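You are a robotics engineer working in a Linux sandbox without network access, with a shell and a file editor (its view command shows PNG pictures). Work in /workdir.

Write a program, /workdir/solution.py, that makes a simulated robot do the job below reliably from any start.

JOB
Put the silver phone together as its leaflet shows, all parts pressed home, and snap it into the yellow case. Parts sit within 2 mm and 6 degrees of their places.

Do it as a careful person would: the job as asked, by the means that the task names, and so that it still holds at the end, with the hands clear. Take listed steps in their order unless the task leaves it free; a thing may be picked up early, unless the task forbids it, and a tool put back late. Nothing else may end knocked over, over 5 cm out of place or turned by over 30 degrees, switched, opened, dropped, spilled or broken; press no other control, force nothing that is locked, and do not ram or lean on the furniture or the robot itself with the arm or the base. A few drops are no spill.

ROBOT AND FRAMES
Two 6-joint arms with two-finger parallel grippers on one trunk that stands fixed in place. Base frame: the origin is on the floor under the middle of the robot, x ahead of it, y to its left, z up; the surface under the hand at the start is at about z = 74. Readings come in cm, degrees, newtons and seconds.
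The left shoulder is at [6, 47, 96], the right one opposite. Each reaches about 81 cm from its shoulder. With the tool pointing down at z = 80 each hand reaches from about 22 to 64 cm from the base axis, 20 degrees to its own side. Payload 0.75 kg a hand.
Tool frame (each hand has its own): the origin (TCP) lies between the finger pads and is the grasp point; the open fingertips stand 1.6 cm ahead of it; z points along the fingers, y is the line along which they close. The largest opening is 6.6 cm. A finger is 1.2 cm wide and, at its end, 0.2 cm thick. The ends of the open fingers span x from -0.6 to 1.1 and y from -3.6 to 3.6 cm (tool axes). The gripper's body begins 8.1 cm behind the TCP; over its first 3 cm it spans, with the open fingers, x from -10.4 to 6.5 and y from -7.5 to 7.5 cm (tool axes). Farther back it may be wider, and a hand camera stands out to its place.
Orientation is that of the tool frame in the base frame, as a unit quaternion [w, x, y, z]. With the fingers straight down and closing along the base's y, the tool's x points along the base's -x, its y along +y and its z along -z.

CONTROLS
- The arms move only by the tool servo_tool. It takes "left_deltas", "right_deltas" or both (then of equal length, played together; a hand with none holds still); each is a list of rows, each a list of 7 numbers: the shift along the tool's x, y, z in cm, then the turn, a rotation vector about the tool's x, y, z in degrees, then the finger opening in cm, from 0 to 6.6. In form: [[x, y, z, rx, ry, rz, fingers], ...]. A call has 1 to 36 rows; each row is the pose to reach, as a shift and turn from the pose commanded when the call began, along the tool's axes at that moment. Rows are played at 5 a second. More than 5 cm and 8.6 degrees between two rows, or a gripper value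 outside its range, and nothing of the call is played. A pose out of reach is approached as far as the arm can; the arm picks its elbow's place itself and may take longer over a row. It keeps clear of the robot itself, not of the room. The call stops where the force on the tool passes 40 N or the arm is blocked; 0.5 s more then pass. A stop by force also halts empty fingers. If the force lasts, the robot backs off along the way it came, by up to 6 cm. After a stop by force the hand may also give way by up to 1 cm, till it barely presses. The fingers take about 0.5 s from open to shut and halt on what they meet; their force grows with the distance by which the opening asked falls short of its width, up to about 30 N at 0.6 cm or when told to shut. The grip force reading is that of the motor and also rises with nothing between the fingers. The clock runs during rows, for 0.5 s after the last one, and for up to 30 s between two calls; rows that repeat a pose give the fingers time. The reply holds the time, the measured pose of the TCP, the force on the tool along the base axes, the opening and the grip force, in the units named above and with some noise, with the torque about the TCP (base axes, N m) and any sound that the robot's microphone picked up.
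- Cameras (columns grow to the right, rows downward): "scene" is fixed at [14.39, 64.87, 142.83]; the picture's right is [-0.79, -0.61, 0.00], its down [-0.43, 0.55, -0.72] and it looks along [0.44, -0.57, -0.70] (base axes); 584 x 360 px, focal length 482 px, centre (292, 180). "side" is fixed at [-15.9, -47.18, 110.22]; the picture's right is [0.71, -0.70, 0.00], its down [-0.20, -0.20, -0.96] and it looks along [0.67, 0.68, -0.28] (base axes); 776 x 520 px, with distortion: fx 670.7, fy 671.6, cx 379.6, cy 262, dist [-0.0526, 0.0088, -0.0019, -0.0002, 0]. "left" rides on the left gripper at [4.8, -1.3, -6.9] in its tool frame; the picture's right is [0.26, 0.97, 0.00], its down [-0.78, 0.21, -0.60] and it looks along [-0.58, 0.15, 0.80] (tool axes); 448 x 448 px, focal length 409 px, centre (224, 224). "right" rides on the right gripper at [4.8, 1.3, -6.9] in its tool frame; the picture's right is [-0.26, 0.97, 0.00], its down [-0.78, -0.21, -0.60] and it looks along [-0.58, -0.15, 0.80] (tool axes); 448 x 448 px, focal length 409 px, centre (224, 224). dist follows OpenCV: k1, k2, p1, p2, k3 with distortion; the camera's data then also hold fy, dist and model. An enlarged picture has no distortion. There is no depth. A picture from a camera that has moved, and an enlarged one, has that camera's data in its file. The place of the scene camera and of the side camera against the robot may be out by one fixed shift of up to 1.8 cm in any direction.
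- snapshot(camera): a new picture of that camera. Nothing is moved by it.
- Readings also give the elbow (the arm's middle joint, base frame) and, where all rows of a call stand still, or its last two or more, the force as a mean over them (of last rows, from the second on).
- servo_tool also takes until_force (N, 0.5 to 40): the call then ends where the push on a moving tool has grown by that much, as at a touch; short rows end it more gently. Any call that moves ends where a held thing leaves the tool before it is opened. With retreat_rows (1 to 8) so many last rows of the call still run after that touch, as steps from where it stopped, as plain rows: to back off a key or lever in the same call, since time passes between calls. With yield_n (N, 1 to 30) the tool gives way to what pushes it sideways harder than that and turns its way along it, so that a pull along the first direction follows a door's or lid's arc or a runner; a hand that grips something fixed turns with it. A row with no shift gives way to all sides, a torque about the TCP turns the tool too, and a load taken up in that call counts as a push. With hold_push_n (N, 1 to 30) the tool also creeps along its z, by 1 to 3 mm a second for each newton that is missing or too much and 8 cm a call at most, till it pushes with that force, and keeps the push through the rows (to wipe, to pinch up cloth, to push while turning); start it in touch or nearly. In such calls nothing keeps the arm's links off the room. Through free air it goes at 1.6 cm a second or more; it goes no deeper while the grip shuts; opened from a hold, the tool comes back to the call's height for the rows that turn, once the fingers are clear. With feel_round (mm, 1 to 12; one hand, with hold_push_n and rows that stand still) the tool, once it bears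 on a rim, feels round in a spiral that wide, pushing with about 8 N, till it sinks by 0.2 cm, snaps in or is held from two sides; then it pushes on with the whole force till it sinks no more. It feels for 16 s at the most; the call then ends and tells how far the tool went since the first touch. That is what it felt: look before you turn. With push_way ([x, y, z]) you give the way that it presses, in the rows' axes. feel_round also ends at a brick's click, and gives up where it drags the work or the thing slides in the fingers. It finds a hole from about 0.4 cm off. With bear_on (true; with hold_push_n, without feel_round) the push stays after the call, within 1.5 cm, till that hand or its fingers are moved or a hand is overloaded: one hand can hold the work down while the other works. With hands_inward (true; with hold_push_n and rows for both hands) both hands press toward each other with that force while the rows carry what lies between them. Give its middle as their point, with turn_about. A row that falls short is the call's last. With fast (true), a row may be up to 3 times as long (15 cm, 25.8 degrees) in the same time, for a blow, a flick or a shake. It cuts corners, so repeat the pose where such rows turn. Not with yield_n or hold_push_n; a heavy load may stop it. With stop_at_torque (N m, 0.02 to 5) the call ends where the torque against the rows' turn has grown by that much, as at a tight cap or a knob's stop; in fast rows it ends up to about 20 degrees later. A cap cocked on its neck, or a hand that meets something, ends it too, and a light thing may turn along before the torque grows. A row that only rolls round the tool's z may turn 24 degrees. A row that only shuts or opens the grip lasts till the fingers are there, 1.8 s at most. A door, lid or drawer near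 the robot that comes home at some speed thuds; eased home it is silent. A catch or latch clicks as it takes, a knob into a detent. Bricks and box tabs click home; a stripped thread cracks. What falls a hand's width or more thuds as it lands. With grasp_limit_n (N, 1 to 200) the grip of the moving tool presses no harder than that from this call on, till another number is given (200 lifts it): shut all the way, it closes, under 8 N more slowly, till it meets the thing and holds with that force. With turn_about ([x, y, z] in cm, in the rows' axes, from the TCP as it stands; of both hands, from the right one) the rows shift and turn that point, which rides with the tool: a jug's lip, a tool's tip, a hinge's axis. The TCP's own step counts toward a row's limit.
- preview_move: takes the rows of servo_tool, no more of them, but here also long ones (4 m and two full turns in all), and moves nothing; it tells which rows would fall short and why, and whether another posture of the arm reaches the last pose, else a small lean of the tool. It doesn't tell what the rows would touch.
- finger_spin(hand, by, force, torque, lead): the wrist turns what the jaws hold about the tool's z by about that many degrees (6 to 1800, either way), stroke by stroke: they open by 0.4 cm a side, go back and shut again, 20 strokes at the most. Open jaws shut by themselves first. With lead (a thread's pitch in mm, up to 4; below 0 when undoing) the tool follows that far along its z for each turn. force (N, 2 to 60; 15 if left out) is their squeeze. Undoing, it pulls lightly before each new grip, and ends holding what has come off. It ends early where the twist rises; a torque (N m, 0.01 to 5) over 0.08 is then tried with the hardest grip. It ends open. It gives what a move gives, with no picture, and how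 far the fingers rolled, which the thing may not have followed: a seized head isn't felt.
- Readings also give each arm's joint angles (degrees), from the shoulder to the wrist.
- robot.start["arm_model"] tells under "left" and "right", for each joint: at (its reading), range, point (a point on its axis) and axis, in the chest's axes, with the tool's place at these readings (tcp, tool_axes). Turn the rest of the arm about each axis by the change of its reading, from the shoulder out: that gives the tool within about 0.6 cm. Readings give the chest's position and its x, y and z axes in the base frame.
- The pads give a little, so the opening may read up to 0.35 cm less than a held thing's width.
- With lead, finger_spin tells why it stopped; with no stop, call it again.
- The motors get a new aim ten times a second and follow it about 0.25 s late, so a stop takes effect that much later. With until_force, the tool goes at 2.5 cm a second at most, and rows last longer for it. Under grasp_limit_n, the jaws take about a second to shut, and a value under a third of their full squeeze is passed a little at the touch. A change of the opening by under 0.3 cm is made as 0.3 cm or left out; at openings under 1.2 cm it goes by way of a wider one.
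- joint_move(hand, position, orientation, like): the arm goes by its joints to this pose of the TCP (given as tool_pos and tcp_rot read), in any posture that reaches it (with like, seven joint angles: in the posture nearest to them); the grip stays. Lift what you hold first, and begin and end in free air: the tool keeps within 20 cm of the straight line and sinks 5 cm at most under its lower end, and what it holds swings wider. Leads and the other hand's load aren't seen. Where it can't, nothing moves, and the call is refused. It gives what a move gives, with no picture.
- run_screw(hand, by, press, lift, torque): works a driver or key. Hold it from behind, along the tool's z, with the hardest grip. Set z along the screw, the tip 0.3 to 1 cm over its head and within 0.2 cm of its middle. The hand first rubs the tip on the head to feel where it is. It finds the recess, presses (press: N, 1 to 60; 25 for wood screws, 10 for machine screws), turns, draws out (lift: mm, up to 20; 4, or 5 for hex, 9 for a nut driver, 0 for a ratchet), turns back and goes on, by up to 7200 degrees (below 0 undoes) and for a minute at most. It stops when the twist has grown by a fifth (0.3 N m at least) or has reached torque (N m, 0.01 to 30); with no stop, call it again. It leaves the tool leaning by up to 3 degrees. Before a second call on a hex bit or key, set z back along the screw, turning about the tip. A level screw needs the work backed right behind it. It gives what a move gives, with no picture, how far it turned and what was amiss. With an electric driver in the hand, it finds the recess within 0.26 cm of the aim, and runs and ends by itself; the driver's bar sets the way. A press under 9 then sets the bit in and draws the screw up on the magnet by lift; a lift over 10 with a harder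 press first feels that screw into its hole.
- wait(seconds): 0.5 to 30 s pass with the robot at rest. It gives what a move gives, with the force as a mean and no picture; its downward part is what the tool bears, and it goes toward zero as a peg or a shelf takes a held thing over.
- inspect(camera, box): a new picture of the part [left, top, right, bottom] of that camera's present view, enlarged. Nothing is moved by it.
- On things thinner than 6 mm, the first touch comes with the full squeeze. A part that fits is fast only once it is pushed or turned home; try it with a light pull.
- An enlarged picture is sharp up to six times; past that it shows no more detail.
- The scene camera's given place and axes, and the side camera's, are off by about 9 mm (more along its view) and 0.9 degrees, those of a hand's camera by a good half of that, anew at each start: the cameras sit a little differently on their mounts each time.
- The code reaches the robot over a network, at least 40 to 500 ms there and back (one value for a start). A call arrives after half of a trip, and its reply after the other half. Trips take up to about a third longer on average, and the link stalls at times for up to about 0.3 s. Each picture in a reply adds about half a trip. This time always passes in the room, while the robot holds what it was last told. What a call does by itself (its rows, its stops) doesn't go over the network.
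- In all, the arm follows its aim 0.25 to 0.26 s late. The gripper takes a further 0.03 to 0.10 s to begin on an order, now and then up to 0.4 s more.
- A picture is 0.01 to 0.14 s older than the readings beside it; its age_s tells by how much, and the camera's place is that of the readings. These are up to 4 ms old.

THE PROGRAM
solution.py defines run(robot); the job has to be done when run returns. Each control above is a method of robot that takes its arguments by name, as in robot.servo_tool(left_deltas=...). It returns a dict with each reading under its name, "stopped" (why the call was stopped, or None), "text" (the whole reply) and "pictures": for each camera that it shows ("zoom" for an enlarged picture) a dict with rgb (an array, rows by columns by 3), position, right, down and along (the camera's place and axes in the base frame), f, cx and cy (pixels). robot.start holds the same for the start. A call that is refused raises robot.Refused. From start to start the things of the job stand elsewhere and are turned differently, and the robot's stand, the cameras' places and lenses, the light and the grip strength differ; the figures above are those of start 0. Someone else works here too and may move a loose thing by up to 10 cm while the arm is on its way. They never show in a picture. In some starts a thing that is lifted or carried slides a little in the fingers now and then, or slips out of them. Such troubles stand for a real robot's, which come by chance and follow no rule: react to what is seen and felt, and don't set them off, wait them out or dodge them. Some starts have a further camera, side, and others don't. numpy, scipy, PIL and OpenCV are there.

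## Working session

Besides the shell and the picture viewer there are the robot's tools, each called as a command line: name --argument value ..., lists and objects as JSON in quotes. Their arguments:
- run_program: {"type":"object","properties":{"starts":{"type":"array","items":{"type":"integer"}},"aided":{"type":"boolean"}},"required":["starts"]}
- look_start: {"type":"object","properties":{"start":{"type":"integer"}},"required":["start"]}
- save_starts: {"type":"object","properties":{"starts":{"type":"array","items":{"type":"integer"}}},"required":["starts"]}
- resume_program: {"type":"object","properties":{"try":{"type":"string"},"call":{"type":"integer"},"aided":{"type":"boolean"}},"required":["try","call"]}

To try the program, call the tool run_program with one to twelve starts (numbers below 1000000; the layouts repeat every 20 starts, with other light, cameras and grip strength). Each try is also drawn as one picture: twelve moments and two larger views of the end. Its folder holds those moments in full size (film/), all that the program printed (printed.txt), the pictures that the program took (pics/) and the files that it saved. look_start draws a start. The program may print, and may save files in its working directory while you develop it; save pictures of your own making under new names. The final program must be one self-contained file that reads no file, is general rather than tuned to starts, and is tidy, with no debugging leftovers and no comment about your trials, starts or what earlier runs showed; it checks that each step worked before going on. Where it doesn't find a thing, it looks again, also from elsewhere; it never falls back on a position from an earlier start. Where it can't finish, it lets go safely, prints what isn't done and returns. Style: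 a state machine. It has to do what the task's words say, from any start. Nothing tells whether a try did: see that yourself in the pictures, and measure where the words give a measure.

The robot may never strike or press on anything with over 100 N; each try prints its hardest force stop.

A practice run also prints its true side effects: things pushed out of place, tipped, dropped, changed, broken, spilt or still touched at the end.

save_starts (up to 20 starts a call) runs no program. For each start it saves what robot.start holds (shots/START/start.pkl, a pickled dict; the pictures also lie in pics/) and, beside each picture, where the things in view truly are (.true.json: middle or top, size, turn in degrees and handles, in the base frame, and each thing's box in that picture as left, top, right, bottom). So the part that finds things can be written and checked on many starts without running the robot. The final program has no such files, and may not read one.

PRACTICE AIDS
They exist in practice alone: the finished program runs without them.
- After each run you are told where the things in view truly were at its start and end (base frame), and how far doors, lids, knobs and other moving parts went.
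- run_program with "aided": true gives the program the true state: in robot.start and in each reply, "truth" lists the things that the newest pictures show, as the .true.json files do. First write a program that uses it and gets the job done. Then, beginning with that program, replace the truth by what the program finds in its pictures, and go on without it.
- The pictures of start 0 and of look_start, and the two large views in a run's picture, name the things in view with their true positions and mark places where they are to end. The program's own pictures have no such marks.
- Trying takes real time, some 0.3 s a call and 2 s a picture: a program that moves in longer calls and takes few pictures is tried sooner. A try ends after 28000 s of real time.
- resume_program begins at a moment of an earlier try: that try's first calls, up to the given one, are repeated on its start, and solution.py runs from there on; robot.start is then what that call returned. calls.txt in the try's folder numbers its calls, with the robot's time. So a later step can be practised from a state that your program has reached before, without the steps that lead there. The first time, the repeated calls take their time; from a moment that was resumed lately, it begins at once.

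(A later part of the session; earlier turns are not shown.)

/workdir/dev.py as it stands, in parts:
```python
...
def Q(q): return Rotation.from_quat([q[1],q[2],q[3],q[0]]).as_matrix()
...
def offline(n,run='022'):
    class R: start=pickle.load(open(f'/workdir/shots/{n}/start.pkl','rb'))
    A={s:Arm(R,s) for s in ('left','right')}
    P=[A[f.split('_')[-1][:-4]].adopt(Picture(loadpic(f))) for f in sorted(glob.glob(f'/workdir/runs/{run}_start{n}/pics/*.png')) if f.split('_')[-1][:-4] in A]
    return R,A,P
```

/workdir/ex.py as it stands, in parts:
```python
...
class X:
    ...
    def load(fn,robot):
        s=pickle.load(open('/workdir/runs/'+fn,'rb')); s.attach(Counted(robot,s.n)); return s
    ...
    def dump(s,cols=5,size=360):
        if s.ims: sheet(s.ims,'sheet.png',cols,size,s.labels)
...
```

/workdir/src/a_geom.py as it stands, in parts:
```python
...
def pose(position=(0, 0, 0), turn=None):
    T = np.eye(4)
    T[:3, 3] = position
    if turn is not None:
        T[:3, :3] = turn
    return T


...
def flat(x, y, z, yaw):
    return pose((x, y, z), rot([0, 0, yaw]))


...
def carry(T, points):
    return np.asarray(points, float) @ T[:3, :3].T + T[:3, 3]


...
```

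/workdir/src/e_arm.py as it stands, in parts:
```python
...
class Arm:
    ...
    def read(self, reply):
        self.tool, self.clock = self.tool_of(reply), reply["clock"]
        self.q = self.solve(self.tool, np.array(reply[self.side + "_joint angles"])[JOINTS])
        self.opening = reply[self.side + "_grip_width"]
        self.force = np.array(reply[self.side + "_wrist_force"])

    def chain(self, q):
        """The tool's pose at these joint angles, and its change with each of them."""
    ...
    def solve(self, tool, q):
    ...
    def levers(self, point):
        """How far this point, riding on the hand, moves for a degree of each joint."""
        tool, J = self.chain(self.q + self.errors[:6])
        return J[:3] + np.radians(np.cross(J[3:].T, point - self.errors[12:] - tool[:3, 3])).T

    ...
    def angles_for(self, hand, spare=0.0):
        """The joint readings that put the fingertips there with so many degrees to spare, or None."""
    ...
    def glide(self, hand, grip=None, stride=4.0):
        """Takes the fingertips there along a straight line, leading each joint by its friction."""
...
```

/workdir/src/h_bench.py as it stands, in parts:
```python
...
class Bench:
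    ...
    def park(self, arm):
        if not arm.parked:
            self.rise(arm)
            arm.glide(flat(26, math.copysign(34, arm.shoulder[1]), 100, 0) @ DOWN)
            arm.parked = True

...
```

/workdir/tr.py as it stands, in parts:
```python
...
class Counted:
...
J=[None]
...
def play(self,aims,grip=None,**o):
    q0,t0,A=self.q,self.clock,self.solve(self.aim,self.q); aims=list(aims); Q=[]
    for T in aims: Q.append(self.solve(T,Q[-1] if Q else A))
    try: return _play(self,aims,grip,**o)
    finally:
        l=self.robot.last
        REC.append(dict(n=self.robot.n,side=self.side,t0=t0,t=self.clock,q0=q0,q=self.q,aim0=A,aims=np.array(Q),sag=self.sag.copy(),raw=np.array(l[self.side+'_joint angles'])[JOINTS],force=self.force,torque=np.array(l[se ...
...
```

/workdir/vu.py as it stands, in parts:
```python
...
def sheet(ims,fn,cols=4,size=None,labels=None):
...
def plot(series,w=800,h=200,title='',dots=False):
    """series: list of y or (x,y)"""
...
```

run_program --starts '[5]' --aided true

```text
start 5: the program ran to its end; ended at 137 s after 142 calls; force stops 0; side effects: none; picture: runs/025_start5/film.png
truly, at the start (base frame, cm): yellow phone case middle [56.6, -5.9, 74.4], turned -89.0 degrees; earpiece speaker middle [46.4, 24.8, 75.5], turned -7.0 degrees; square loudspeaker middle [48.2, -24.3, 75.5], turned -120.0 degrees; vibration motor middle [46.5, -29.5, 75.5], turned -28.0 degrees; silver phone frame middle [43.5, -5.2, 74.3], turned -110.0 degrees; green logic board middle [53.1, 13.4, 75.4], turned -97.0 degrees; steel shield lid middle [55.2, 18.7, 75.4], turned -83.0 degrees; camera module middle [55.4, 23.7, 75.5], turned -106.0 degrees; blue charging board middle [50.0, -19.1, 75.5], turned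 -100.0 degrees; slim red battery middle [36.1, 11.1, 74.2], turned -158.0 degrees; black touch screen middle [56.3, -26.9, 75.4], turned -111.0 degrees; square parts board middle [53.0, -25.8, 74.6], turned -108.0 degrees; square parts board middle [49.9, 18.9, 74.6], turned -97.0 degrees
truly, at the end (base frame, cm): yellow phone case middle [56.6, -5.9, 74.4], turned -89.0 degrees; earpiece speaker middle [46.4, 24.8, 75.5], turned -7.0 degrees; square loudspeaker middle [48.2, -24.3, 75.5], turned -120.0 degrees; vibration motor middle [46.5, -29.5, 75.5], turned -28.0 degrees; silver phone frame middle [43.5, -5.2, 74.3], turned -110.0 degrees; green logic board middle [53.1, 13.4, 75.4], turned -97.0 degrees; steel shield lid middle [55.2, 18.7, 75.4], turned -83.0 degrees; camera module middle [55.4, 23.7, 75.5], turned -106.0 degrees; blue charging board middle [50.0, -19.1, 75.5], turned -100.0 degrees; slim red battery middle [36.1, 11.1, 74.2], turned -158.0 degrees; black touch screen middle [56.3, -26.9, 75.4], turned -111.0 degrees; square parts board middle [49.9, 18.9, 74.6], turned -97.0 degrees; green plug middle [52.2, 42.1, 74.5], turned -90.0 degrees; green lead middle [40.9, 45.5, 74.2]; green plug middle [52.2, 48.9, 74.5], turned -90.0 degrees; square parts board middle [53.0, -25.8, 74.6], turned -108.0 degrees
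zero         dq sd [0.   0.03 0.05 0.01 0.05 0.04] pose sd [0.   0.   0.01 0.01 0.03 0.04]
x 0.0001     dq sd [0.   0.01 0.02 0.   0.02 0.  ] pose sd [0.01 0.   0.01 0.   0.   0.  ]
x 0.002      dq sd [0.01 0.02 0.02 0.04 0.02 0.03] pose sd [0.   0.   0.01 0.03 0.01 0.  ]
x 0.008      dq sd [0.   0.01 0.02 0.   0.01 0.  ] pose sd [0.01 0.   0.   0.   0.   0.  ]
x 0.02       dq sd [0.   0.01 0.03 0.   0.02 0.  ] pose sd [0.01 0.   0.   0.   0.   0.  ]
x 0.05       dq sd [0.01 0.02 0.04 0.01 0.05 0.01] pose sd [0.   0.   0.   0.01 0.03 0.  ]
x 0.12       dq sd [0.01 0.01 0.07 0.02 0.09 0.02] pose sd [0.02 0.01 0.04 0.03 0.04 0.  ]
rz 0.005     dq sd [0.   0.01 0.01 0.   0.01 0.  ] pose sd [0.   0.   0.01 0.   0.   0.  ]
rz 0.05      dq sd [0.01 0.01 0.03 0.   0.02 0.02] pose sd [0.01 0.01 0.   0.   0.   0.03]
rz 0.3       dq sd [0.01 0.01 0.02 0.   0.02 0.01] pose sd [0.01 0.01 0.01 0.   0.   0.  ]
x.05,zero    dq sd [0.   0.01 0.02 0.   0.01 0.  ] pose sd [0.   0.   0.01 0.   0.   0.  ]
x.05*5       dq sd [0.01 0.04 0.06 0.03 0.07 0.02] pose sd [0.01 0.   0.01 0.03 0.04 0.03]
zero*5       dq sd [0.01 0.01 0.02 0.   0.01 0.01] pose sd [0.01 0.01 0.   0.   0.   0.  ]
clock: 128.2
left_tool_pos: [49.05, 17.42, 79.88]
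left_tcp_rot: [-0.007, 0.26, 0.966, -0.003]
left_wrist_force: [-1.6, 0.4, -0.8]
left_mean force: [-0.4, 0.27, -0.19]
left_torque: [0.02, -0.04, -0.01]
left_grip_width: 6.61
left_gripper_force: 0.0
left_joint angles: [34.3, 45.2, 0.0, 70.7, 0.6, 64.8, 3.8]
left_elbow: [26.98, 32.69, 112.89]
right_tool_pos: [26.19, -34.21, 101.71]
right_tcp_rot: [0.004, 0.0, 1.0, 0.005]
right_wrist_force: [0.8, 0.6, 0.6]
right_mean force: [-0.05, 0.11, 0.04]
right_torque: [-0.02, 0.0, 0.0]
right_grip_width: 6.61
right_gripper_force: 0.0
right_joint angles: [32.1, -22.7, 0.0, 120.9, 0.2, 81.0, 32.0]
right_elbow: [0.9, -50.2, 126.0]
left joints allow a turn about the tool's z of: [180.0, -170.0]
chest position: [0.0, -0.01, 96.01]
chest axes: [[1.0, 0.0, 0.0], [0.0, 1.0, 0.0], [0.0, 0.0, 1.0]]
joint_move   dq sd [0.02 0.04 0.08 0.05 0.09 0.05] pose sd [0.01 0.01 0.   0.05 0.06 0.05]
8.300000000000011 clock: 136.5
left_tool_pos: [48.98, 17.66, 79.5]
left_tcp_rot: [-0.01, 0.26, 0.965, 0.002]
left_wrist_force: [-1.2, 0.3, 2.2]
left_torque: [-0.01, 0.07, -0.04]
left_grip_width: 6.61
left_gripper_force: 0.0
left_joint angles: [34.2, 45.5, 0.0, 70.9, 0.3, 64.8, 3.9]
left_elbow: [27.1, 32.61, 112.79]
r
```

```bash
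cd /workdir && cat > x1.py <<'E'
from tr import *
import tr
def go(robot):
    r=Counted(robot); job=Job(r); J[0]=job; b=job.bench
    a=b.arms[0]; b.park(b.arms[1])
    H=flat(6+52*math.cos(-.6),47+52*math.sin(-.6),79,-34)@DOWN
    a.glide(H); a.play([a.aim]*20); q=a.solve(a.aim,a.q); k=int(abs(robot.start['left_tool_pos'][0])*100)%2
    E=np.eye(6); tri=list(range(1,21))+list(range(19,-11,-1))
    which=json.load(open('/workdir/which.json'))[str(round(robot.start['left_tool_pos'][2],1))]
    for j,step in which:
        for ph in tri+[0,0]: a.play([a.chain(q+E[j]*ph*step)[0]])
    pickle.dump(REC,open('rec.pkl','wb')); print(r.n,r.clock)
E
python3 - <<'E'
import pickle,json
w={}
for n,l in ((5,[(5,.1),(0,.025)]),(9,[(4,.08),(2,.08)]),(3,[(3,.08),(1,-.12)])):
    s=pickle.load(open(f'/workdir/shots/{n}/start.pkl','rb')); z=s['left_tool_pos'][2]; print(z)
    for d in (-.1,0,.1): w[str(round(z+d,1))]=l
json.dump(w,open('/workdir/which.json','w'))
E
```

```text
105.69
106.17
97.25
```

run_program --starts '[5,9,3]' --aided true

```text
start 5: the program ran to its end; ended at 94 s after 107 calls; force stops 0; side effects: none; picture: runs/026_start5/film.png
truly, at the start (base frame, cm): yellow phone case middle [56.6, -5.9, 74.4], turned -89.0 degrees; earpiece speaker middle [46.4, 24.8, 75.5], turned -7.0 degrees; square loudspeaker middle [48.2, -24.3, 75.5], turned -120.0 degrees; vibration motor middle [46.5, -29.5, 75.5], turned -28.0 degrees; silver phone frame middle [43.5, -5.2, 74.3], turned -110.0 degrees; green logic board middle [53.1, 13.4, 75.4], turned -97.0 degrees; steel shield lid middle [55.2, 18.7, 75.4], turned -83.0 degrees; camera module middle [55.4, 23.7, 75.5], turned -106.0 degrees; blue charging board middle [50.0, -19.1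, 75.5], turned -100.0 degrees; slim red battery middle [36.1, 11.1, 74.2], turned -158.0 degrees; black touch screen middle [56.3, -26.9, 75.4], turned -111.0 degrees; square parts board middle [53.0, -25.8, 74.6], turned -108.0 degrees; square parts board middle [49.9, 18.9, 74.6], turned -97.0 degrees
truly, at the end (base frame, cm): yellow phone case middle [56.6, -5.9, 74.4], turned -89.0 degrees; earpiece speaker middle [46.4, 24.8, 75.5], turned -7.0 degrees; square loudspeaker middle [48.2, -24.3, 75.5], turned -120.0 degrees; vibration motor middle [46.5, -29.5, 75.5], turned -28.0 degrees; silver phone frame middle [43.5, -5.2, 74.3], turned -110.0 degrees; green logic board middle [53.1, 13.4, 75.4], turned -97.0 degrees; steel shield lid middle [55.2, 18.7, 75.4], turned -83.0 degrees; camera module middle [55.4, 23.7, 75.5], turned -106.0 degrees; blue charging board middle [50.0, -19.1, 75.5], turned -100.0 degrees; slim red battery middle [36.1, 11.1, 74.2], turned -158.0 degrees; black touch screen middle [56.3, -26.9, 75.4], turned -111.0 degrees; square parts board middle [49.9, 18.9, 74.6], turned -97.0 degrees; green plug middle [52.2, 42.1, 74.5], turned -90.0 degrees; green lead middle [40.9, 45.5, 74.2]; green plug middle [52.2, 48.9, 74.5], turned -90.0 degrees; square parts board middle [53.0, -25.8, 74.6], turned -108.0 degrees
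107 93.8

start 9: the program ran to its end; ended at 97 s after 107 calls; force stops 0; side effects: none; picture: runs/026_start9/film.png
truly, at the start (base frame, cm): yellow phone case middle [48.3, -5.9, 74.4], turned -89.0 degrees; earpiece speaker middle [39.8, 19.7, 75.5], turned -5.0 degrees; square loudspeaker middle [40.3, -29.3, 75.5], turned -77.0 degrees; vibration motor middle [42.6, -34.3, 75.5], turned 15.0 degrees; silver phone frame middle [29.4, -6.4, 74.3], turned -80.0 degrees; green logic board middle [46.8, 8.5, 75.4], turned -95.0 degrees; steel shield lid middle [48.7, 13.9, 75.4], turned -81.0 degrees; camera module middle [48.8, 18.9, 75.5], turned -104.0 degrees; blue charging board middle [38.0, -24.3, 75.5], turned -57.0 degrees; slim red battery middle [55.4, 30.1, 74.2], turned 77.0 degrees; black touch screen middle [48.0, -25.7, 75.4], turned -68.0 degrees; square parts board middle [44.8, -27.2, 74.6], turned -65.0 degrees; square parts board middle [43.5, 13.8, 74.6], turned -95.0 degrees
truly, at the end (base frame, cm): yellow phone case middle [48.3, -5.9, 74.4], turned -89.0 degrees; earpiece speaker middle [39.8, 19.7, 75.5], turned -5.0 degrees; square loudspeaker middle [40.3, -29.3, 75.5], turned -77.0 degrees; vibration motor middle [42.6, -34.3, 75.5], turned 15.0 degrees; silver phone frame middle [29.4, -6.4, 74.3], turned -80.0 degrees; green logic board middle [46.8, 8.5, 75.4], turned -95.0 degrees; steel shield lid middle [48.7, 13.9, 75.4], turned -81.0 degrees; camera module middle [48.8, 18.9, 75.5], turned -104.0 degrees; blue charging board middle [38.0, -24.3, 75.5], turned -57.0 degrees; slim red battery middle [55.4, 30.1, 74.2], turned 77.0 degrees; black touch screen middle [48.0, -25.7, 75.4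], turned -68.0 degrees; square parts board middle [43.5, 13.8, 74.6], turned -95.0 degrees; green plug middle [42.2, 42.1, 74.5], turned -90.0 degrees; smartphone leaflet middle [68.5, -8.0, 87.3], turned -89.0 degrees; green plug middle [42.2, 48.9, 74.5], turned -90.0 degrees; green lead middle [30.9, 45.5, 74.2]
107 97.3

start 3: the program ran to its end; ended at 94 s after 107 calls; force stops 0; side effects: none; picture: runs/026_start3/film.png
truly, at the start (base frame, cm): yellow phone case middle [51.4, -5.6, 74.4], turned -43.0 degrees; earpiece speaker middle [33.5, 21.8, 75.5], turned 16.0 degrees; square loudspeaker middle [40.1, -29.4, 75.5], turned -98.0 degrees; vibration motor middle [40.5, -34.9, 75.5], turned -6.0 degrees; silver phone frame middle [37.8, -6.8, 74.3], turned -90.0 degrees; green logic board middle [44.1, 13.9, 75.4], turned -74.0 degrees; steel shield lid middle [44.0, 19.6, 75.4], turned -60.0 degrees; camera module middle [42.2, 24.3, 75.5], turned -83.0 degrees; blue charging board middle [39.7, -23.9, 75.5], turned -78.0 degrees; slim red battery middle [40.9, 8.8, 74.6], turned 12.0 degrees; black touch screen middle [48.6, -28.8, 75.4], turned -89.0 degrees; square parts board middle [39.1, 17.7, 74.6], turned -74.0 degrees; square parts board middle [45.1, -29.0, 74.6], turned -86.0 degrees; smartphone leaflet middle [73.3, -6.6, 87.3], turned -98.0 degrees; blue silicone pad middle [42.0, -63.8, 75.4], turned -88.0 degrees; green plug middle [47.2, 42.1, 74.5], turned -90.0 degrees
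truly, at the end (base frame, cm): yellow phone case middle [51.4, -5.6, 74.4], turned -43.0 degrees; earpiece speaker middle [33.5, 21.8, 75.5], turned 16.0 degrees; square loudspeaker middle [40.1, -29.4, 75.5], turned -98.0 degrees; vibration motor middle [40.5, -34.9, 75.5], turned -6.0 degrees; silver phone frame middle [37.8, -6.8, 74.3], turned -90.0 degrees; green logic board middle [44.1, 13.9, 75.4], turned -74.0 degrees; steel shield lid middle [44.0, 19.6, 75.4], turned -60.0 degrees; camera module middle [42.2, 24.3, 75.5], turned -83.0 degrees; blue charging board middle [39.7, -23.9, 75.5], turned -78.0 degrees; slim red battery middle [40.9, 8.8, 74.6], turned 12.0 degrees; black touch screen middle [48.6, -28.8, 75.4], turned -89.0 degrees; square parts board middle [39.1, 17.7, 74.6], turned -74.0 degrees; green plug middle [47.2, 42.1, 74.5], turned -90.0 degrees; green lead middle [35.9, 45.5, 74.2]; green plug middle [47.2, 48.9, 74.5], turned -90.0 degrees; smartphone leaflet middle [73.3, -6.6, 87.3], turned -98.0 degrees
107 93.7
```

```bash
cd /workdir && cat > t5.py <<'E'
import pickle,numpy as np,vu
np.set_printoptions(precision=2,suppress=True,linewidth=220)
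ims=[]
for st,js in ((5,(5,0)),(9,(4,2)),(3,(3,1))):
    R=[r for r in pickle.load(open(f'runs/026_start{st}/rec.pkl','rb')) if r['side']=='left'][2:]
    for p in range(2):
        S=R[p*52:(p+1)*52]; A=np.array([r['aims'][-1] for r in S]); Q=np.array([r['q'] for r in S]); j=js[p]
        ims.append(vu.plot([A[:,j]-A[0,j],Q[:,j]-Q[0,j]],540,180,f'{st} ramp j{j}'))
        ims.append(vu.plot([Q[:,k]-Q[0,k] if k!=j else Q[:,k]*0 for k in range(6)],540,180,f'others r,b,g,m,c,o'))
        F=np.array([np.linalg.solve(np.eye(6),np.degrees(r['J'][:3].T@r['force'])+100*r['J'][3:].T@r['torque']) for r in S])
        ims.append(vu.plot([F[:,j]],540,180,'joint torque N cm'))
vu.sheet(ims,'v/a.png',3)
E
python3 t5.py
```

```text
(no output)
```

View /workdir/v/a.png

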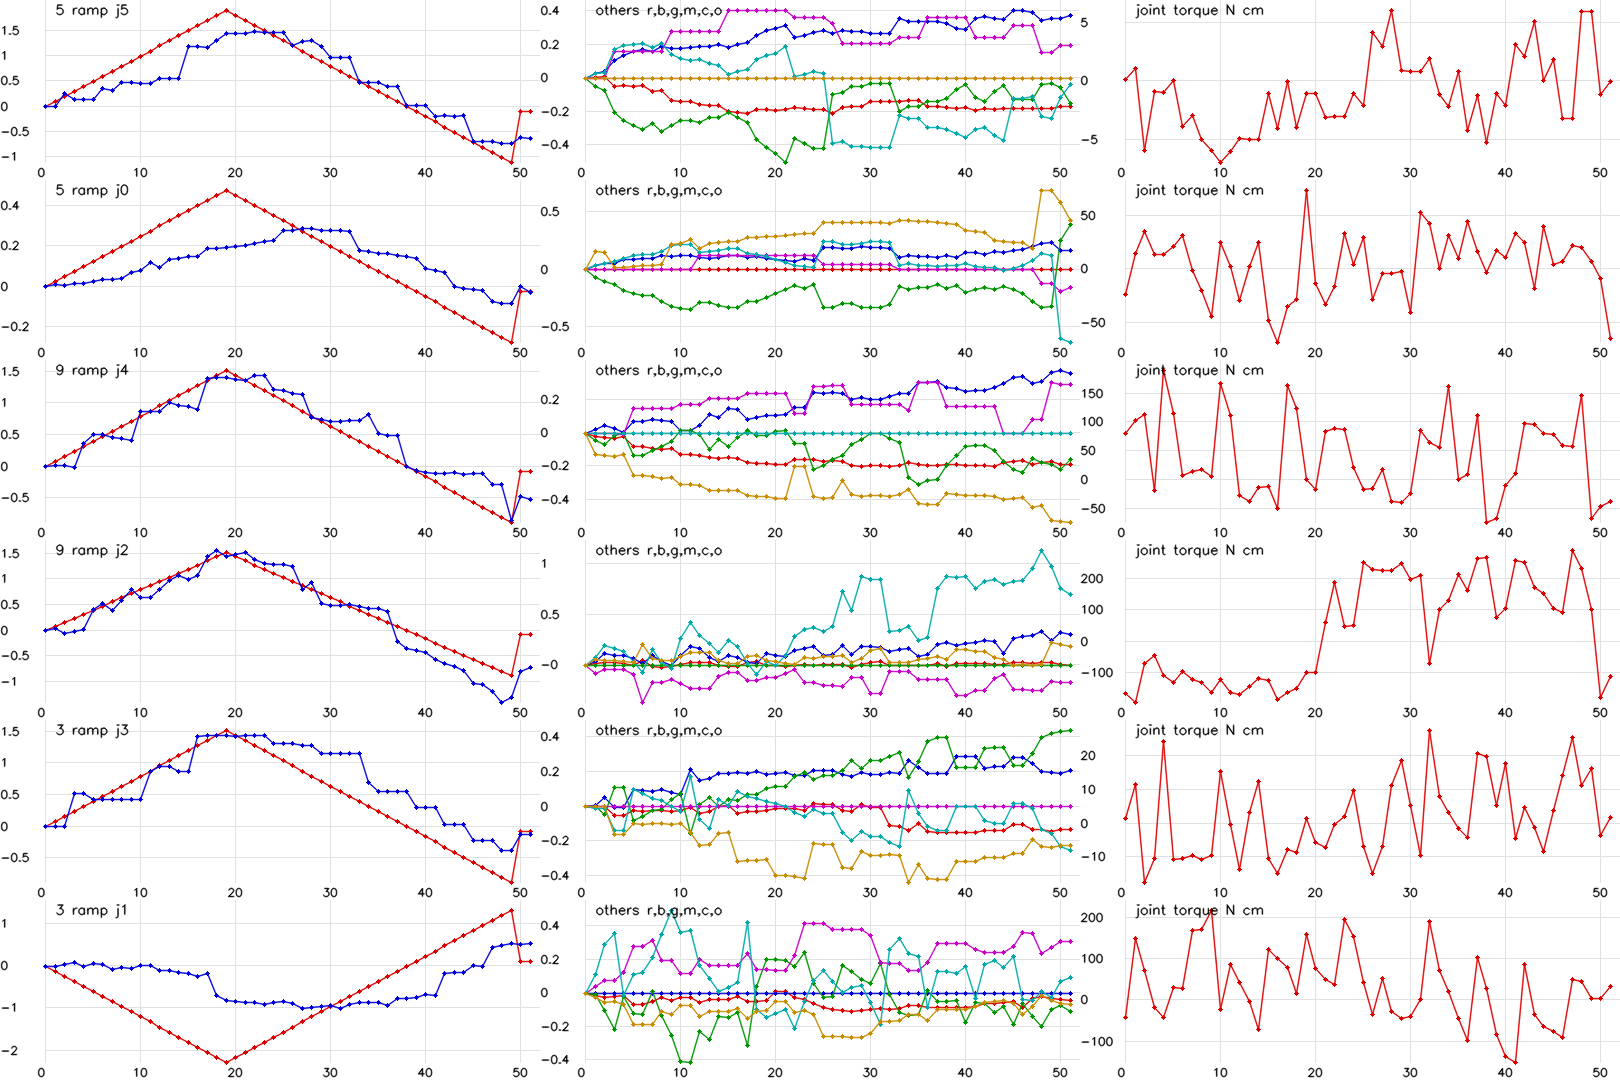

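```bash
cd /workdir
cat > x1.py <<'E'
from tr import *
import tr
def go(robot):
    r=Counted(robot); job=Job(r); J[0]=job; b=job.bench
    a=b.arms[0]; b.park(b.arms[1])
    H=flat(6+52*math.cos(-.6),47+52*math.sin(-.6),79,-34)@DOWN
    a.glide(H); a.play([a.aim]*10); q=a.solve(a.aim,a.q)
    E=np.eye(6); tri=list(range(1,16))+list(range(14,-6,-1))
    mode=json.load(open('/workdir/which.json'))[str(round(robot.start['left_tool_pos'][2],1))]
    for j,step in [(5,.1),(0,.025),(2,.08)]:
        for ph in tri+[0,0]:
            T=a.chain(q+E[j]*ph*step)[0]
            if mode=='joint':
                w=Rotation.from_matrix(T[:3,:3]).as_quat(); q0=a.q; rep=r.joint_move(hand='left',position=T[:3,3].tolist(),orientation=[w[3],*w[:3]]); a.read(rep)
                REC.append(dict(side='left',aims=[q+E[j]*ph*step],q=a.q))
            else: a.play([T],**mode)
    print(r.last['text'][:400])
    pickle.dump(REC,open('rec.pkl','wb')); print(r.n,r.clock)
E
python3 - <<'E'
import pickle,json
w={}
for n,l in ((5,{'yield_n':30}),(9,'joint'),(3,{'until_force':40})):
    s=pickle.load(open(f'/workdir/shots/{n}/start.pkl','rb')); z=s['left_tool_pos'][2]
    for d in (-.1,0,.1): w[str(round(z+d,1))]=l
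json.dump(w,open('/workdir/which.json','w'))
E
cat > t5.py <<'E'
import pickle,numpy as np,vu,sys
np.set_printoptions(precision=2,suppress=True,linewidth=220)
ims=[]
for st in (5,9,3):
    R=[r for r in pickle.load(open(f'runs/027_start{st}/rec.pkl','rb')) if r['side']=='left'][2:]
    for w in range(2):
      for p,j in enumerate((5,0,2)):
        S=R[p*37:(p+1)*37]; A=np.array([r['aims'][-1] for r in S]); Q=np.array([r['q'] for r in S])
        if w==0: ims.append(vu.plot([A[:,j]-A[0,j],Q[:,j]-Q[0,j]],440,150,f'{st} ramp j{j}'))
        else: ims.append(vu.plot([Q[:,k]-Q[0,k] if k!=j else Q[:,k]*0 for k in range(6)],440,150,f'others r,b,g,m,c,o'))
vu.sheet(ims,'v/a.png',3)
E
```

```text
(no output)
```

run_program --starts '[5,9,3]' --aided true

```text
start 5: the program ran to its end; ended at 97 s after 114 calls; force stops 0; side effects: none; picture: runs/027_start5/film.png
truly, at the start (base frame, cm): yellow phone case middle [56.6, -5.9, 74.4], turned -89.0 degrees; earpiece speaker middle [46.4, 24.8, 75.5], turned -7.0 degrees; square loudspeaker middle [48.2, -24.3, 75.5], turned -120.0 degrees; vibration motor middle [46.5, -29.5, 75.5], turned -28.0 degrees; silver phone frame middle [43.5, -5.2, 74.3], turned -110.0 degrees; green logic board middle [53.1, 13.4, 75.4], turned -97.0 degrees; steel shield lid middle [55.2, 18.7, 75.4], turned -83.0 degrees; camera module middle [55.4, 23.7, 75.5], turned -106.0 degrees; blue charging board middle [50.0, -19.1, 75.5], turned -100.0 degrees; slim red battery middle [36.1, 11.1, 74.2], turned -158.0 degrees; black touch screen middle [56.3, -26.9, 75.4], turned -111.0 degrees; square parts board middle [53.0, -25.8, 74.6], turned -108.0 degrees; square parts board middle [49.9, 18.9, 74.6],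 turned -97.0 degrees
truly, at the end (base frame, cm): yellow phone case middle [56.6, -5.9, 74.4], turned -89.0 degrees; earpiece speaker middle [46.4, 24.8, 75.5], turned -7.0 degrees; square loudspeaker middle [48.2, -24.3, 75.5], turned -120.0 degrees; vibration motor middle [46.5, -29.5, 75.5], turned -28.0 degrees; silver phone frame middle [43.5, -5.2, 74.3], turned -110.0 degrees; green logic board middle [53.1, 13.4, 75.4], turned -97.0 degrees; steel shield lid middle [55.2, 18.7, 75.4], turned -83.0 degrees; camera module middle [55.4, 23.7, 75.5], turned -106.0 degrees; blue charging board middle [50.0, -19.1, 75.5], turned -100.0 degrees; slim red battery middle [36.1, 11.1, 74.2], turned -158.0 degrees; black touch screen middle [56.3, -26.9, 75.4], turned -111.0 degrees; square parts board middle [49.9, 18.9, 74.6], turned -97.0 degrees; green plug middle [52.2, 42.1, 74.5], turned -90.0 degrees; green lead middle [40.9, 45.5, 74.2]; green plug middle [52.2, 48.9, 74.5], turned -90.0 degrees; square parts board middle [53.0, -25.8, 74.6], turned -108.0 degrees
clock: 96.9
left_tool_pos: [49.12, 17.36, 79.9]
left_tcp_rot: [-0.006, 0.292, 0.956, -0.004]
left_wrist_force: [2.9, -2.6, 1.3]
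left_torque: [0.11, 0.15, 0.01]
left_grip_width: 6.61
left_gripper_force: 0.0
left_joint angles: [34.3, 45.2, 0.0, 70.6, 0.7, 64.7, -0.1]
left_elbow: [27.1, 32.7, 112.91]
right_tool_pos: [26.2, -34.24, 101.72]
right_tcp_rot: [0.005, -0.001, 1.0, 0.004]
right_wrist_force: 
114 96.9

start 9: the program ran to its end; ended at 100 s after 114 calls; force stops 0; side effects: none; picture: runs/027_start9/film.png
truly, at the start (base frame, cm): yellow phone case middle [48.3, -5.9, 74.4], turned -89.0 degrees; earpiece speaker middle [39.8, 19.7, 75.5], turned -5.0 degrees; square loudspeaker middle [40.3, -29.3, 75.5], turned -77.0 degrees; vibration motor middle [42.6, -34.3, 75.5], turned 15.0 degrees; silver phone frame middle [29.4, -6.4, 74.3], turned -80.0 degrees; green logic board middle [46.8, 8.5, 75.4], turned -95.0 degrees; steel shield lid middle [48.7, 13.9, 75.4], turned -81.0 degrees; camera module middle [48.8, 18.9, 75.5], turned -104.0 degrees; blue charging board middle [38.0, -24.3, 75.5], turned -57.0 degrees; slim red battery middle [55.4, 30.1, 74.2], turned 77.0 degrees; black touch screen middle [48.0, -25.7, 75.4], turned -68.0 degrees; square parts board middle [44.8, -27.2, 74.6], turned -65.0 degrees; square parts board middle [43.5, 13.8, 74.6], turned -95.0 degrees
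truly, at the end (base frame, cm): yellow phone case middle [48.3, -5.9, 74.4], turned -89.0 degrees; earpiece speaker middle [39.8, 19.7, 75.5], turned -5.0 degrees; square loudspeaker middle [40.3, -29.3, 75.5], turned -77.0 degrees; vibration motor middle [42.6, -34.3, 75.5], turned 15.0 degrees; silver phone frame middle [29.4, -6.4, 74.3], turned -80.0 degrees; green logic board middle [46.8, 8.5, 75.4], turned -95.0 degrees; steel shield lid middle [48.7, 13.9, 75.4], turned -81.0 degrees; camera module middle [48.8, 18.9, 75.5], turned -104.0 degrees; blue charging board middle [38.0, -24.3, 75.5], turned -57.0 degrees; slim red battery middle [55.4, 30.1, 74.2], turned 77.0 degrees; black touch screen middle [48.0, -25.7, 75.4], turned -68.0 degrees; square parts board middle [43.5, 13.8, 74.6], turned -95.0 degrees; green plug middle [42.2, 42.1, 74.5], turned -90.0 degrees; green plug middle [42.2, 48.9, 74.5], turned -90.0 degrees; smartphone leaflet middle [68.5, -8.0, 87.3], turned -89.0 degrees; green lead middle [30.9, 45.5, 74.2]
clock: 100.0
left_tool_pos: [48.9, 17.81, 78.9]
left_tcp_rot: [-0.014, 0.294, 0.956, 0.005]
left_wrist_force: [4.0, -2.4, 0.9]
left_torque: [0.04, 0.18, -0.01]
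left_grip_width: 6.6
left_gripper_force: 0.0
left_joint angles: [34.3, 46.1, 0.0, 70.9, -0.1, 64.7, 0.1]
left_elbow: [27.3, 32.51, 112.48]
right_tool_pos: [26.27, -34.02, 101.75]
right_tcp_rot: [0.004, 0.001, 1.0, 0.004]
right_wrist_force: 
114 100.0

start 3: the program ran to its end; ended at 97 s after 114 calls; force stops 0; side effects: none; picture: runs/027_start3/film.png
truly, at the start (base frame, cm): yellow phone case middle [51.4, -5.6, 74.4], turned -43.0 degrees; earpiece speaker middle [33.5, 21.8, 75.5], turned 16.0 degrees; square loudspeaker middle [40.1, -29.4, 75.5], turned -98.0 degrees; vibration motor middle [40.5, -34.9, 75.5], turned -6.0 degrees; silver phone frame middle [37.8, -6.8, 74.3], turned -90.0 degrees; green logic board middle [44.1, 13.9, 75.4], turned -74.0 degrees; steel shield lid middle [44.0, 19.6, 75.4], turned -60.0 degrees; camera module middle [42.2, 24.3, 75.5], turned -83.0 degrees; blue charging board middle [39.7, -23.9, 75.5], turned -78.0 degrees; slim red battery middle [40.9, 8.8, 74.6], turned 12.0 degrees; black touch screen middle [48.6, -28.8, 75.4], turned -89.0 degrees; square parts board middle [39.1, 17.7, 74.6], turned -74.0 degrees; square parts board middle [45.1, -29.0, 74.6], turned -86.0 degrees; smartphone leaflet middle [73.3, -6.6, 87.3], turned -98.0 degrees; blue silicone pad middle [42.0, -63.8, 75.4], turned -88.0 degrees; green plug middle [47.2, 42.1, 74.5], turned -90.0 degrees
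truly, at the end (base frame, cm): yellow phone case middle [51.4, -5.6, 74.4], turned -43.0 degrees; earpiece speaker middle [33.5, 21.8, 75.5], turned 16.0 degrees; square loudspeaker middle [40.1, -29.4, 75.5], turned -98.0 degrees; vibration motor middle [40.5, -34.9, 75.5], turned -6.0 degrees; silver phone frame middle [37.8, -6.8, 74.3], turned -90.0 degrees; green logic board middle [44.1, 13.9, 75.4], turned -74.0 degrees; steel shield lid middle [44.0, 19.6, 75.4], turned -60.0 degrees; camera module middle [42.2, 24.3, 75.5], turned -83.0 degrees; blue charging board middle [39.7, -23.9, 75.5], turned -78.0 degrees; slim red battery middle [40.9, 8.8, 74.6], turned 12.0 degrees; black touch screen middle [48.6, -28.8, 75.4], turned -89.0 degrees; square parts board middle [39.1, 17.7, 74.6], turned -74.0 degrees; green plug middle [47.2, 42.1, 74.5], turned -90.0 degrees; green lead middle [35.9, 45.5, 74.2]; green plug middle [47.2, 48.9, 74.5], turned -90.0 degrees; smartphone leaflet middle [73.3, -6.6, 87.3], turned -98.0 degrees
clock: 96.5
left_tool_pos: [49.23, 17.3, 79.97]
left_tcp_rot: [-0.004, 0.291, 0.957, -0.002]
left_wrist_force: [4.7, -3.2, 0.1]
left_mean force: [4.97, -3.55, 0.3]
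left_torque: [0.09, 0.16, 0.01]
left_grip_width: 6.61
left_gripper_force: 0.0
left_joint angles: [34.3, 45.3, 0.0, 70.3, 0.5, 64.9, 0.1]
left_elbow: [27.1, 32.6, 112.9]
right_tool_pos: [26.16, -33.96, 101.88]
right_tcp_rot: [0.004, -0.0
114 96.5
```

```bash
cd /workdir && python3 t5.py
```

```text
(no output)
```

View /workdir/v/a.png

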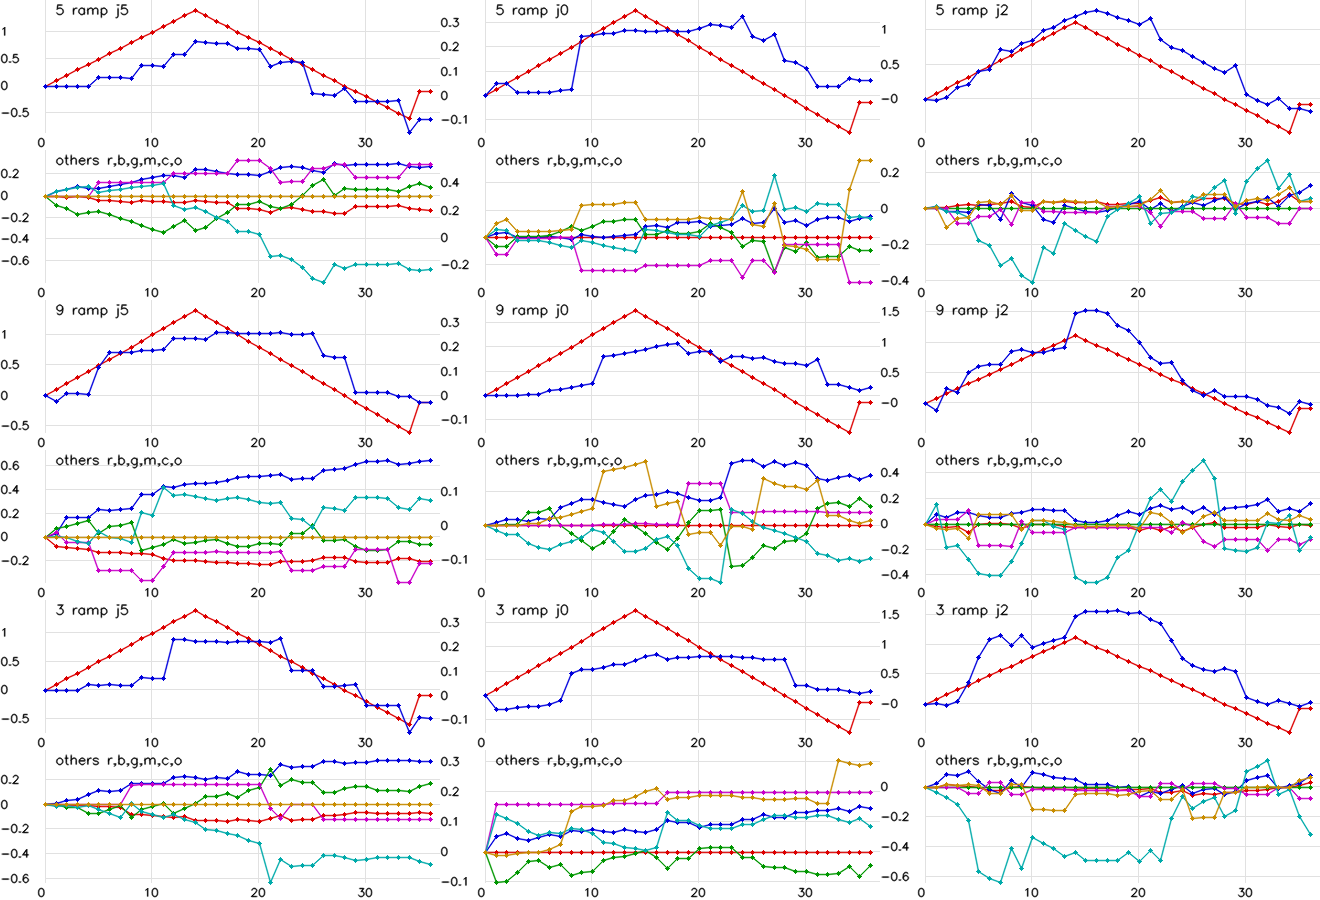

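```bash
cd /workdir
cat > x1.py <<'E'
from tr import *
import tr
def sync(a,H):
    T=a.chain(a.angles_for(H))[0]; w=Rotation.from_matrix(T[:3,:3]).as_quat()
    rep=a.robot.joint_move(hand=a.side,position=T[:3,3].tolist(),orientation=[w[3],*w[:3]],like=a.robot.start[a.side+'_joint angles']); a.read(rep); a.aim=T
def go(robot):
    r=Counted(robot); job=Job(r); J[0]=job; b=job.bench; rng=np.random.default_rng(int(robot.start['left_tool_pos'][2]*100)); out=[]
    P=lambda a:flat(26,math.copysign(34,a.shoulder[1]),100,0)@DOWN
    for a in b.arms: sync(a,P(a)); print(r.clock,a.solve(a.aim,a.q)-a.q)
    for a in b.arms:
        s=np.sign(a.shoulder[1]); k=0
        while k<16:
            d,az=rng.uniform(30,60),-s*rng.uniform(.45,.9)
            H=flat(6+d*math.cos(az),s*47+d*math.sin(az),rng.choice([81,81,95]),rng.uniform(-150,150))@pose(turn=rot([0,rng.choice([0,0,0,20,-20]),0]))@DOWN
            q=a.angles_for(H,12)
            if q is None or H[0,3]>54: continue
            k+=1; a.sag=np.zeros(6); a.glide(H); lag=[]; w=np.array([1.5,-3,2.5,2.5,2.5,2.5])
            for sg in (1,-1):
                a.play([a.chain(q+sg*w*f)[0] for f in (.6,1.1,1.1,1.1,.75,.5,.25,0)]); lag.append(q-a.q)
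            out.append((a.side,q,H,np.array(lag)))
        a.sag=np.zeros(6); a.glide(P(a))
    pickle.dump(out,open('out.pkl','wb')); print(r.n,r.clock)
E
```

```text
(no output)
```

run_program --starts '[9,3]' --aided true

```text
start 9: the program ran to its end; ended at 296 s after 111 calls; force stops 0; side effects: none; picture: runs/028_start9/film.png
truly, at the start (base frame, cm): yellow phone case middle [48.3, -5.9, 74.4], turned -89.0 degrees; earpiece speaker middle [39.8, 19.7, 75.5], turned -5.0 degrees; square loudspeaker middle [40.3, -29.3, 75.5], turned -77.0 degrees; vibration motor middle [42.6, -34.3, 75.5], turned 15.0 degrees; silver phone frame middle [29.4, -6.4, 74.3], turned -80.0 degrees; green logic board middle [46.8, 8.5, 75.4], turned -95.0 degrees; steel shield lid middle [48.7, 13.9, 75.4], turned -81.0 degrees; camera module middle [48.8, 18.9, 75.5], turned -104.0 degrees; blue charging board middle [38.0, -24.3, 75.5], turned -57.0 degrees; slim red battery middle [55.4, 30.1, 74.2], turned 77.0 degrees; black touch screen middle [48.0, -25.7, 75.4], turned -68.0 degrees; square parts board middle [44.8, -27.2, 74.6], turned -65.0 degrees; square parts board middle [43.5, 13.8, 74.6], turned -95.0 degrees
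truly, at the end (base frame, cm): yellow phone case middle [48.3, -5.9, 74.4], turned -89.0 degrees; earpiece speaker middle [39.8, 19.7, 75.5], turned -5.0 degrees; square loudspeaker middle [40.3, -29.3, 75.5], turned -77.0 degrees; vibration motor middle [42.6, -34.3, 75.5], turned 15.0 degrees; silver phone frame middle [29.4, -6.4, 74.3], turned -80.0 degrees; green logic board middle [46.8, 8.5, 75.4], turned -95.0 degrees; steel shield lid middle [48.7, 13.9, 75.4], turned -81.0 degrees; camera module middle [48.8, 18.9, 75.5], turned -104.0 degrees; blue charging board middle [38.0, -24.3, 75.5], turned -57.0 degrees; slim red battery middle [55.4, 30.1, 74.2], turned 77.0 degrees; black touch screen middle [48.0, -25.7, 75.4], turned -68.0 degrees; green lead middle [30.9, 45.5, 74.2]; green plug middle [42.2, 42.1, 74.5], turned -90.0 degrees; square parts board middle [44.8, -27.2, 74.6], turned -65.0 degrees; green plug middle [42.2, 48.9, 74.5], turned -90.0 degrees; square parts board middle [43.5, 13.8, 74.6], turned -95.0 degrees
3.3 [-0.04 -1.14  0.08  0.02 -0.18  0.07]
4.7 [ 0.01 -1.14  0.04 -0.11  0.08  0.03]
111 296.0

start 3: the program ran to its end; ended at 266 s after 107 calls; force stops 0; side effects: none; picture: runs/028_start3/film.png
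truly, at the start (base frame, cm): yellow phone case middle [51.4, -5.6, 74.4], turned -43.0 degrees; earpiece speaker middle [33.5, 21.8, 75.5], turned 16.0 degrees; square loudspeaker middle [40.1, -29.4, 75.5], turned -98.0 degrees; vibration motor middle [40.5, -34.9, 75.5], turned -6.0 degrees; silver phone frame middle [37.8, -6.8, 74.3], turned -90.0 degrees; green logic board middle [44.1, 13.9, 75.4], turned -74.0 degrees; steel shield lid middle [44.0, 19.6, 75.4], turned -60.0 degrees; camera module middle [42.2, 24.3, 75.5], turned -83.0 degrees; blue charging board middle [39.7, -23.9, 75.5], turned -78.0 degrees; slim red battery middle [40.9, 8.8, 74.6], turned 12.0 degrees; black touch screen middle [48.6, -28.8, 75.4], turned -89.0 degrees; square parts board middle [39.1, 17.7, 74.6], turned -74.0 degrees; square parts board middle [45.1, -29.0, 74.6], turned -86.0 degrees; smartphone leaflet middle [73.3, -6.6, 87.3], turned -98.0 degrees; blue silicone pad middle [42.0, -63.8, 75.4], turned -88.0 degrees; green plug middle [47.2, 42.1, 74.5], turned -90.0 degrees
truly, at the end (base frame, cm): yellow phone case middle [51.4, -5.6, 74.4], turned -43.0 degrees; earpiece speaker middle [33.5, 21.8, 75.5], turned 16.0 degrees; square loudspeaker middle [40.1, -29.4, 75.5], turned -98.0 degrees; vibration motor middle [40.5, -34.9, 75.5], turned -6.0 degrees; silver phone frame middle [37.8, -6.8, 74.3], turned -90.0 degrees; green logic board middle [44.1, 13.9, 75.4], turned -74.0 degrees; steel shield lid middle [44.0, 19.6, 75.4], turned -60.0 degrees; camera module middle [42.2, 24.3, 75.5], turned -83.0 degrees; blue charging board middle [39.7, -23.9, 75.5], turned -78.0 degrees; slim red battery middle [40.9, 8.8, 74.6], turned 12.0 degrees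; black touch screen middle [48.6, -28.8, 75.4], turned -89.0 degrees; green lead middle [35.9, 45.5, 74.2]; square parts board middle [45.1, -29.0, 74.6], turned -86.0 degrees; square parts board middle [39.1, 17.7, 74.6], turned -74.0 degrees; green plug middle [47.2, 42.1, 74.5], turned -90.0 degrees; green plug middle [47.2, 48.9, 74.5], turned -90.0 degrees
2.6 [-0.14 -1.29  0.05 -0.04 -0.09 -0.14]
3.9 [ 0.04 -1.47  0.3  -0.03 -0.16  0.16]
107 265.6
```

```bash
cd /workdir && cat > t5.py <<'E'
from dev import *
import vu
ims=[]; D=[]
for st in (9,3):
    R,A,_=offline(st)
    for side,q,H,lag in pickle.load(open(f'runs/028_start{st}/out.pkl','rb')):
        a=A[side]; T,J=a.chain(q); a.q=q
        wrist=carry(T,(0,0,-20)); lev=a.levers(wrist)[2]; levt=a.levers(T[:3,3])[2]
        D.append((st,side,q,lag,lev,levt))
for j in range(6):
    x=lambda d:-np.degrees(d[4][1] if j in(0,1) else d[4][2] if j==2 else d[5][j])
    S=[]
    for st in (9,3):
        for k in (0,1):
            E=[d for d in D if d[0]==st]; S.append(([x(d) for d in E],[d[3][k,j] for d in E]))
    ims.append(vu.plot(S,520,300,f'j{j} lag vs lever',True))
    L=np.array([d[3][:,j] for d in D]); X=np.array([[1,x(d)] for d in D])
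    for nm,y in (('centre',L.mean(1)),('half',np.abs(L[:,0]-L[:,1])/2)):
        c=np.linalg.lstsq(X,y,rcond=None)[0]; res=y-X@c
        print(j,nm,c.round(4).tolist(),'res',res.std().round(3),'by arm',[round(float(np.mean([r for r,d in zip(res,D) if d[:2]==(s,a)])),2) for s in (9,3) for a in ('left','right')])
vu.sheet(ims,'v/a.png',3)
E
python3 t5.py
```

```text
0 centre [-0.0416, 0.0008] res 0.06 by arm [-0.0, 0.02, -0.0, -0.01]
0 half [0.1507, 0.0001] res 0.073 by arm [0.07, -0.02, -0.05, -0.0]
1 centre [-0.0696, -0.0284] res 0.094 by arm [0.04, 0.0, -0.03, -0.01]
1 half [0.4239, 0.0153] res 0.099 by arm [-0.05, -0.02, 0.09, -0.03]
2 centre [-0.112, -0.0068] res 0.133 by arm [-0.02, 0.03, -0.04, 0.03]
2 half [0.3838, 0.0016] res 0.126 by arm [-0.06, -0.02, 0.04, 0.04]
3 centre [-0.0013, -0.0221] res 0.117 by arm [0.0, 0.03, -0.06, 0.02]
3 half [0.1776, 0.0027] res 0.091 by arm [0.0, -0.02, 0.03, -0.02]
4 centre [-0.0307, -0.0095] res 0.146 by arm [0.01, -0.04, 0.09, -0.05]
4 half [0.287, 0.0012] res 0.122 by arm [0.01, 0.0, 0.02, -0.04]
5 centre [-0.0056, -0.379] res 0.125 by arm [0.0, 0.03, 0.02, -0.05]
5 half [0.2333, -1.8997] res 0.13 by arm [0.02, -0.04, -0.05, 0.08]
```

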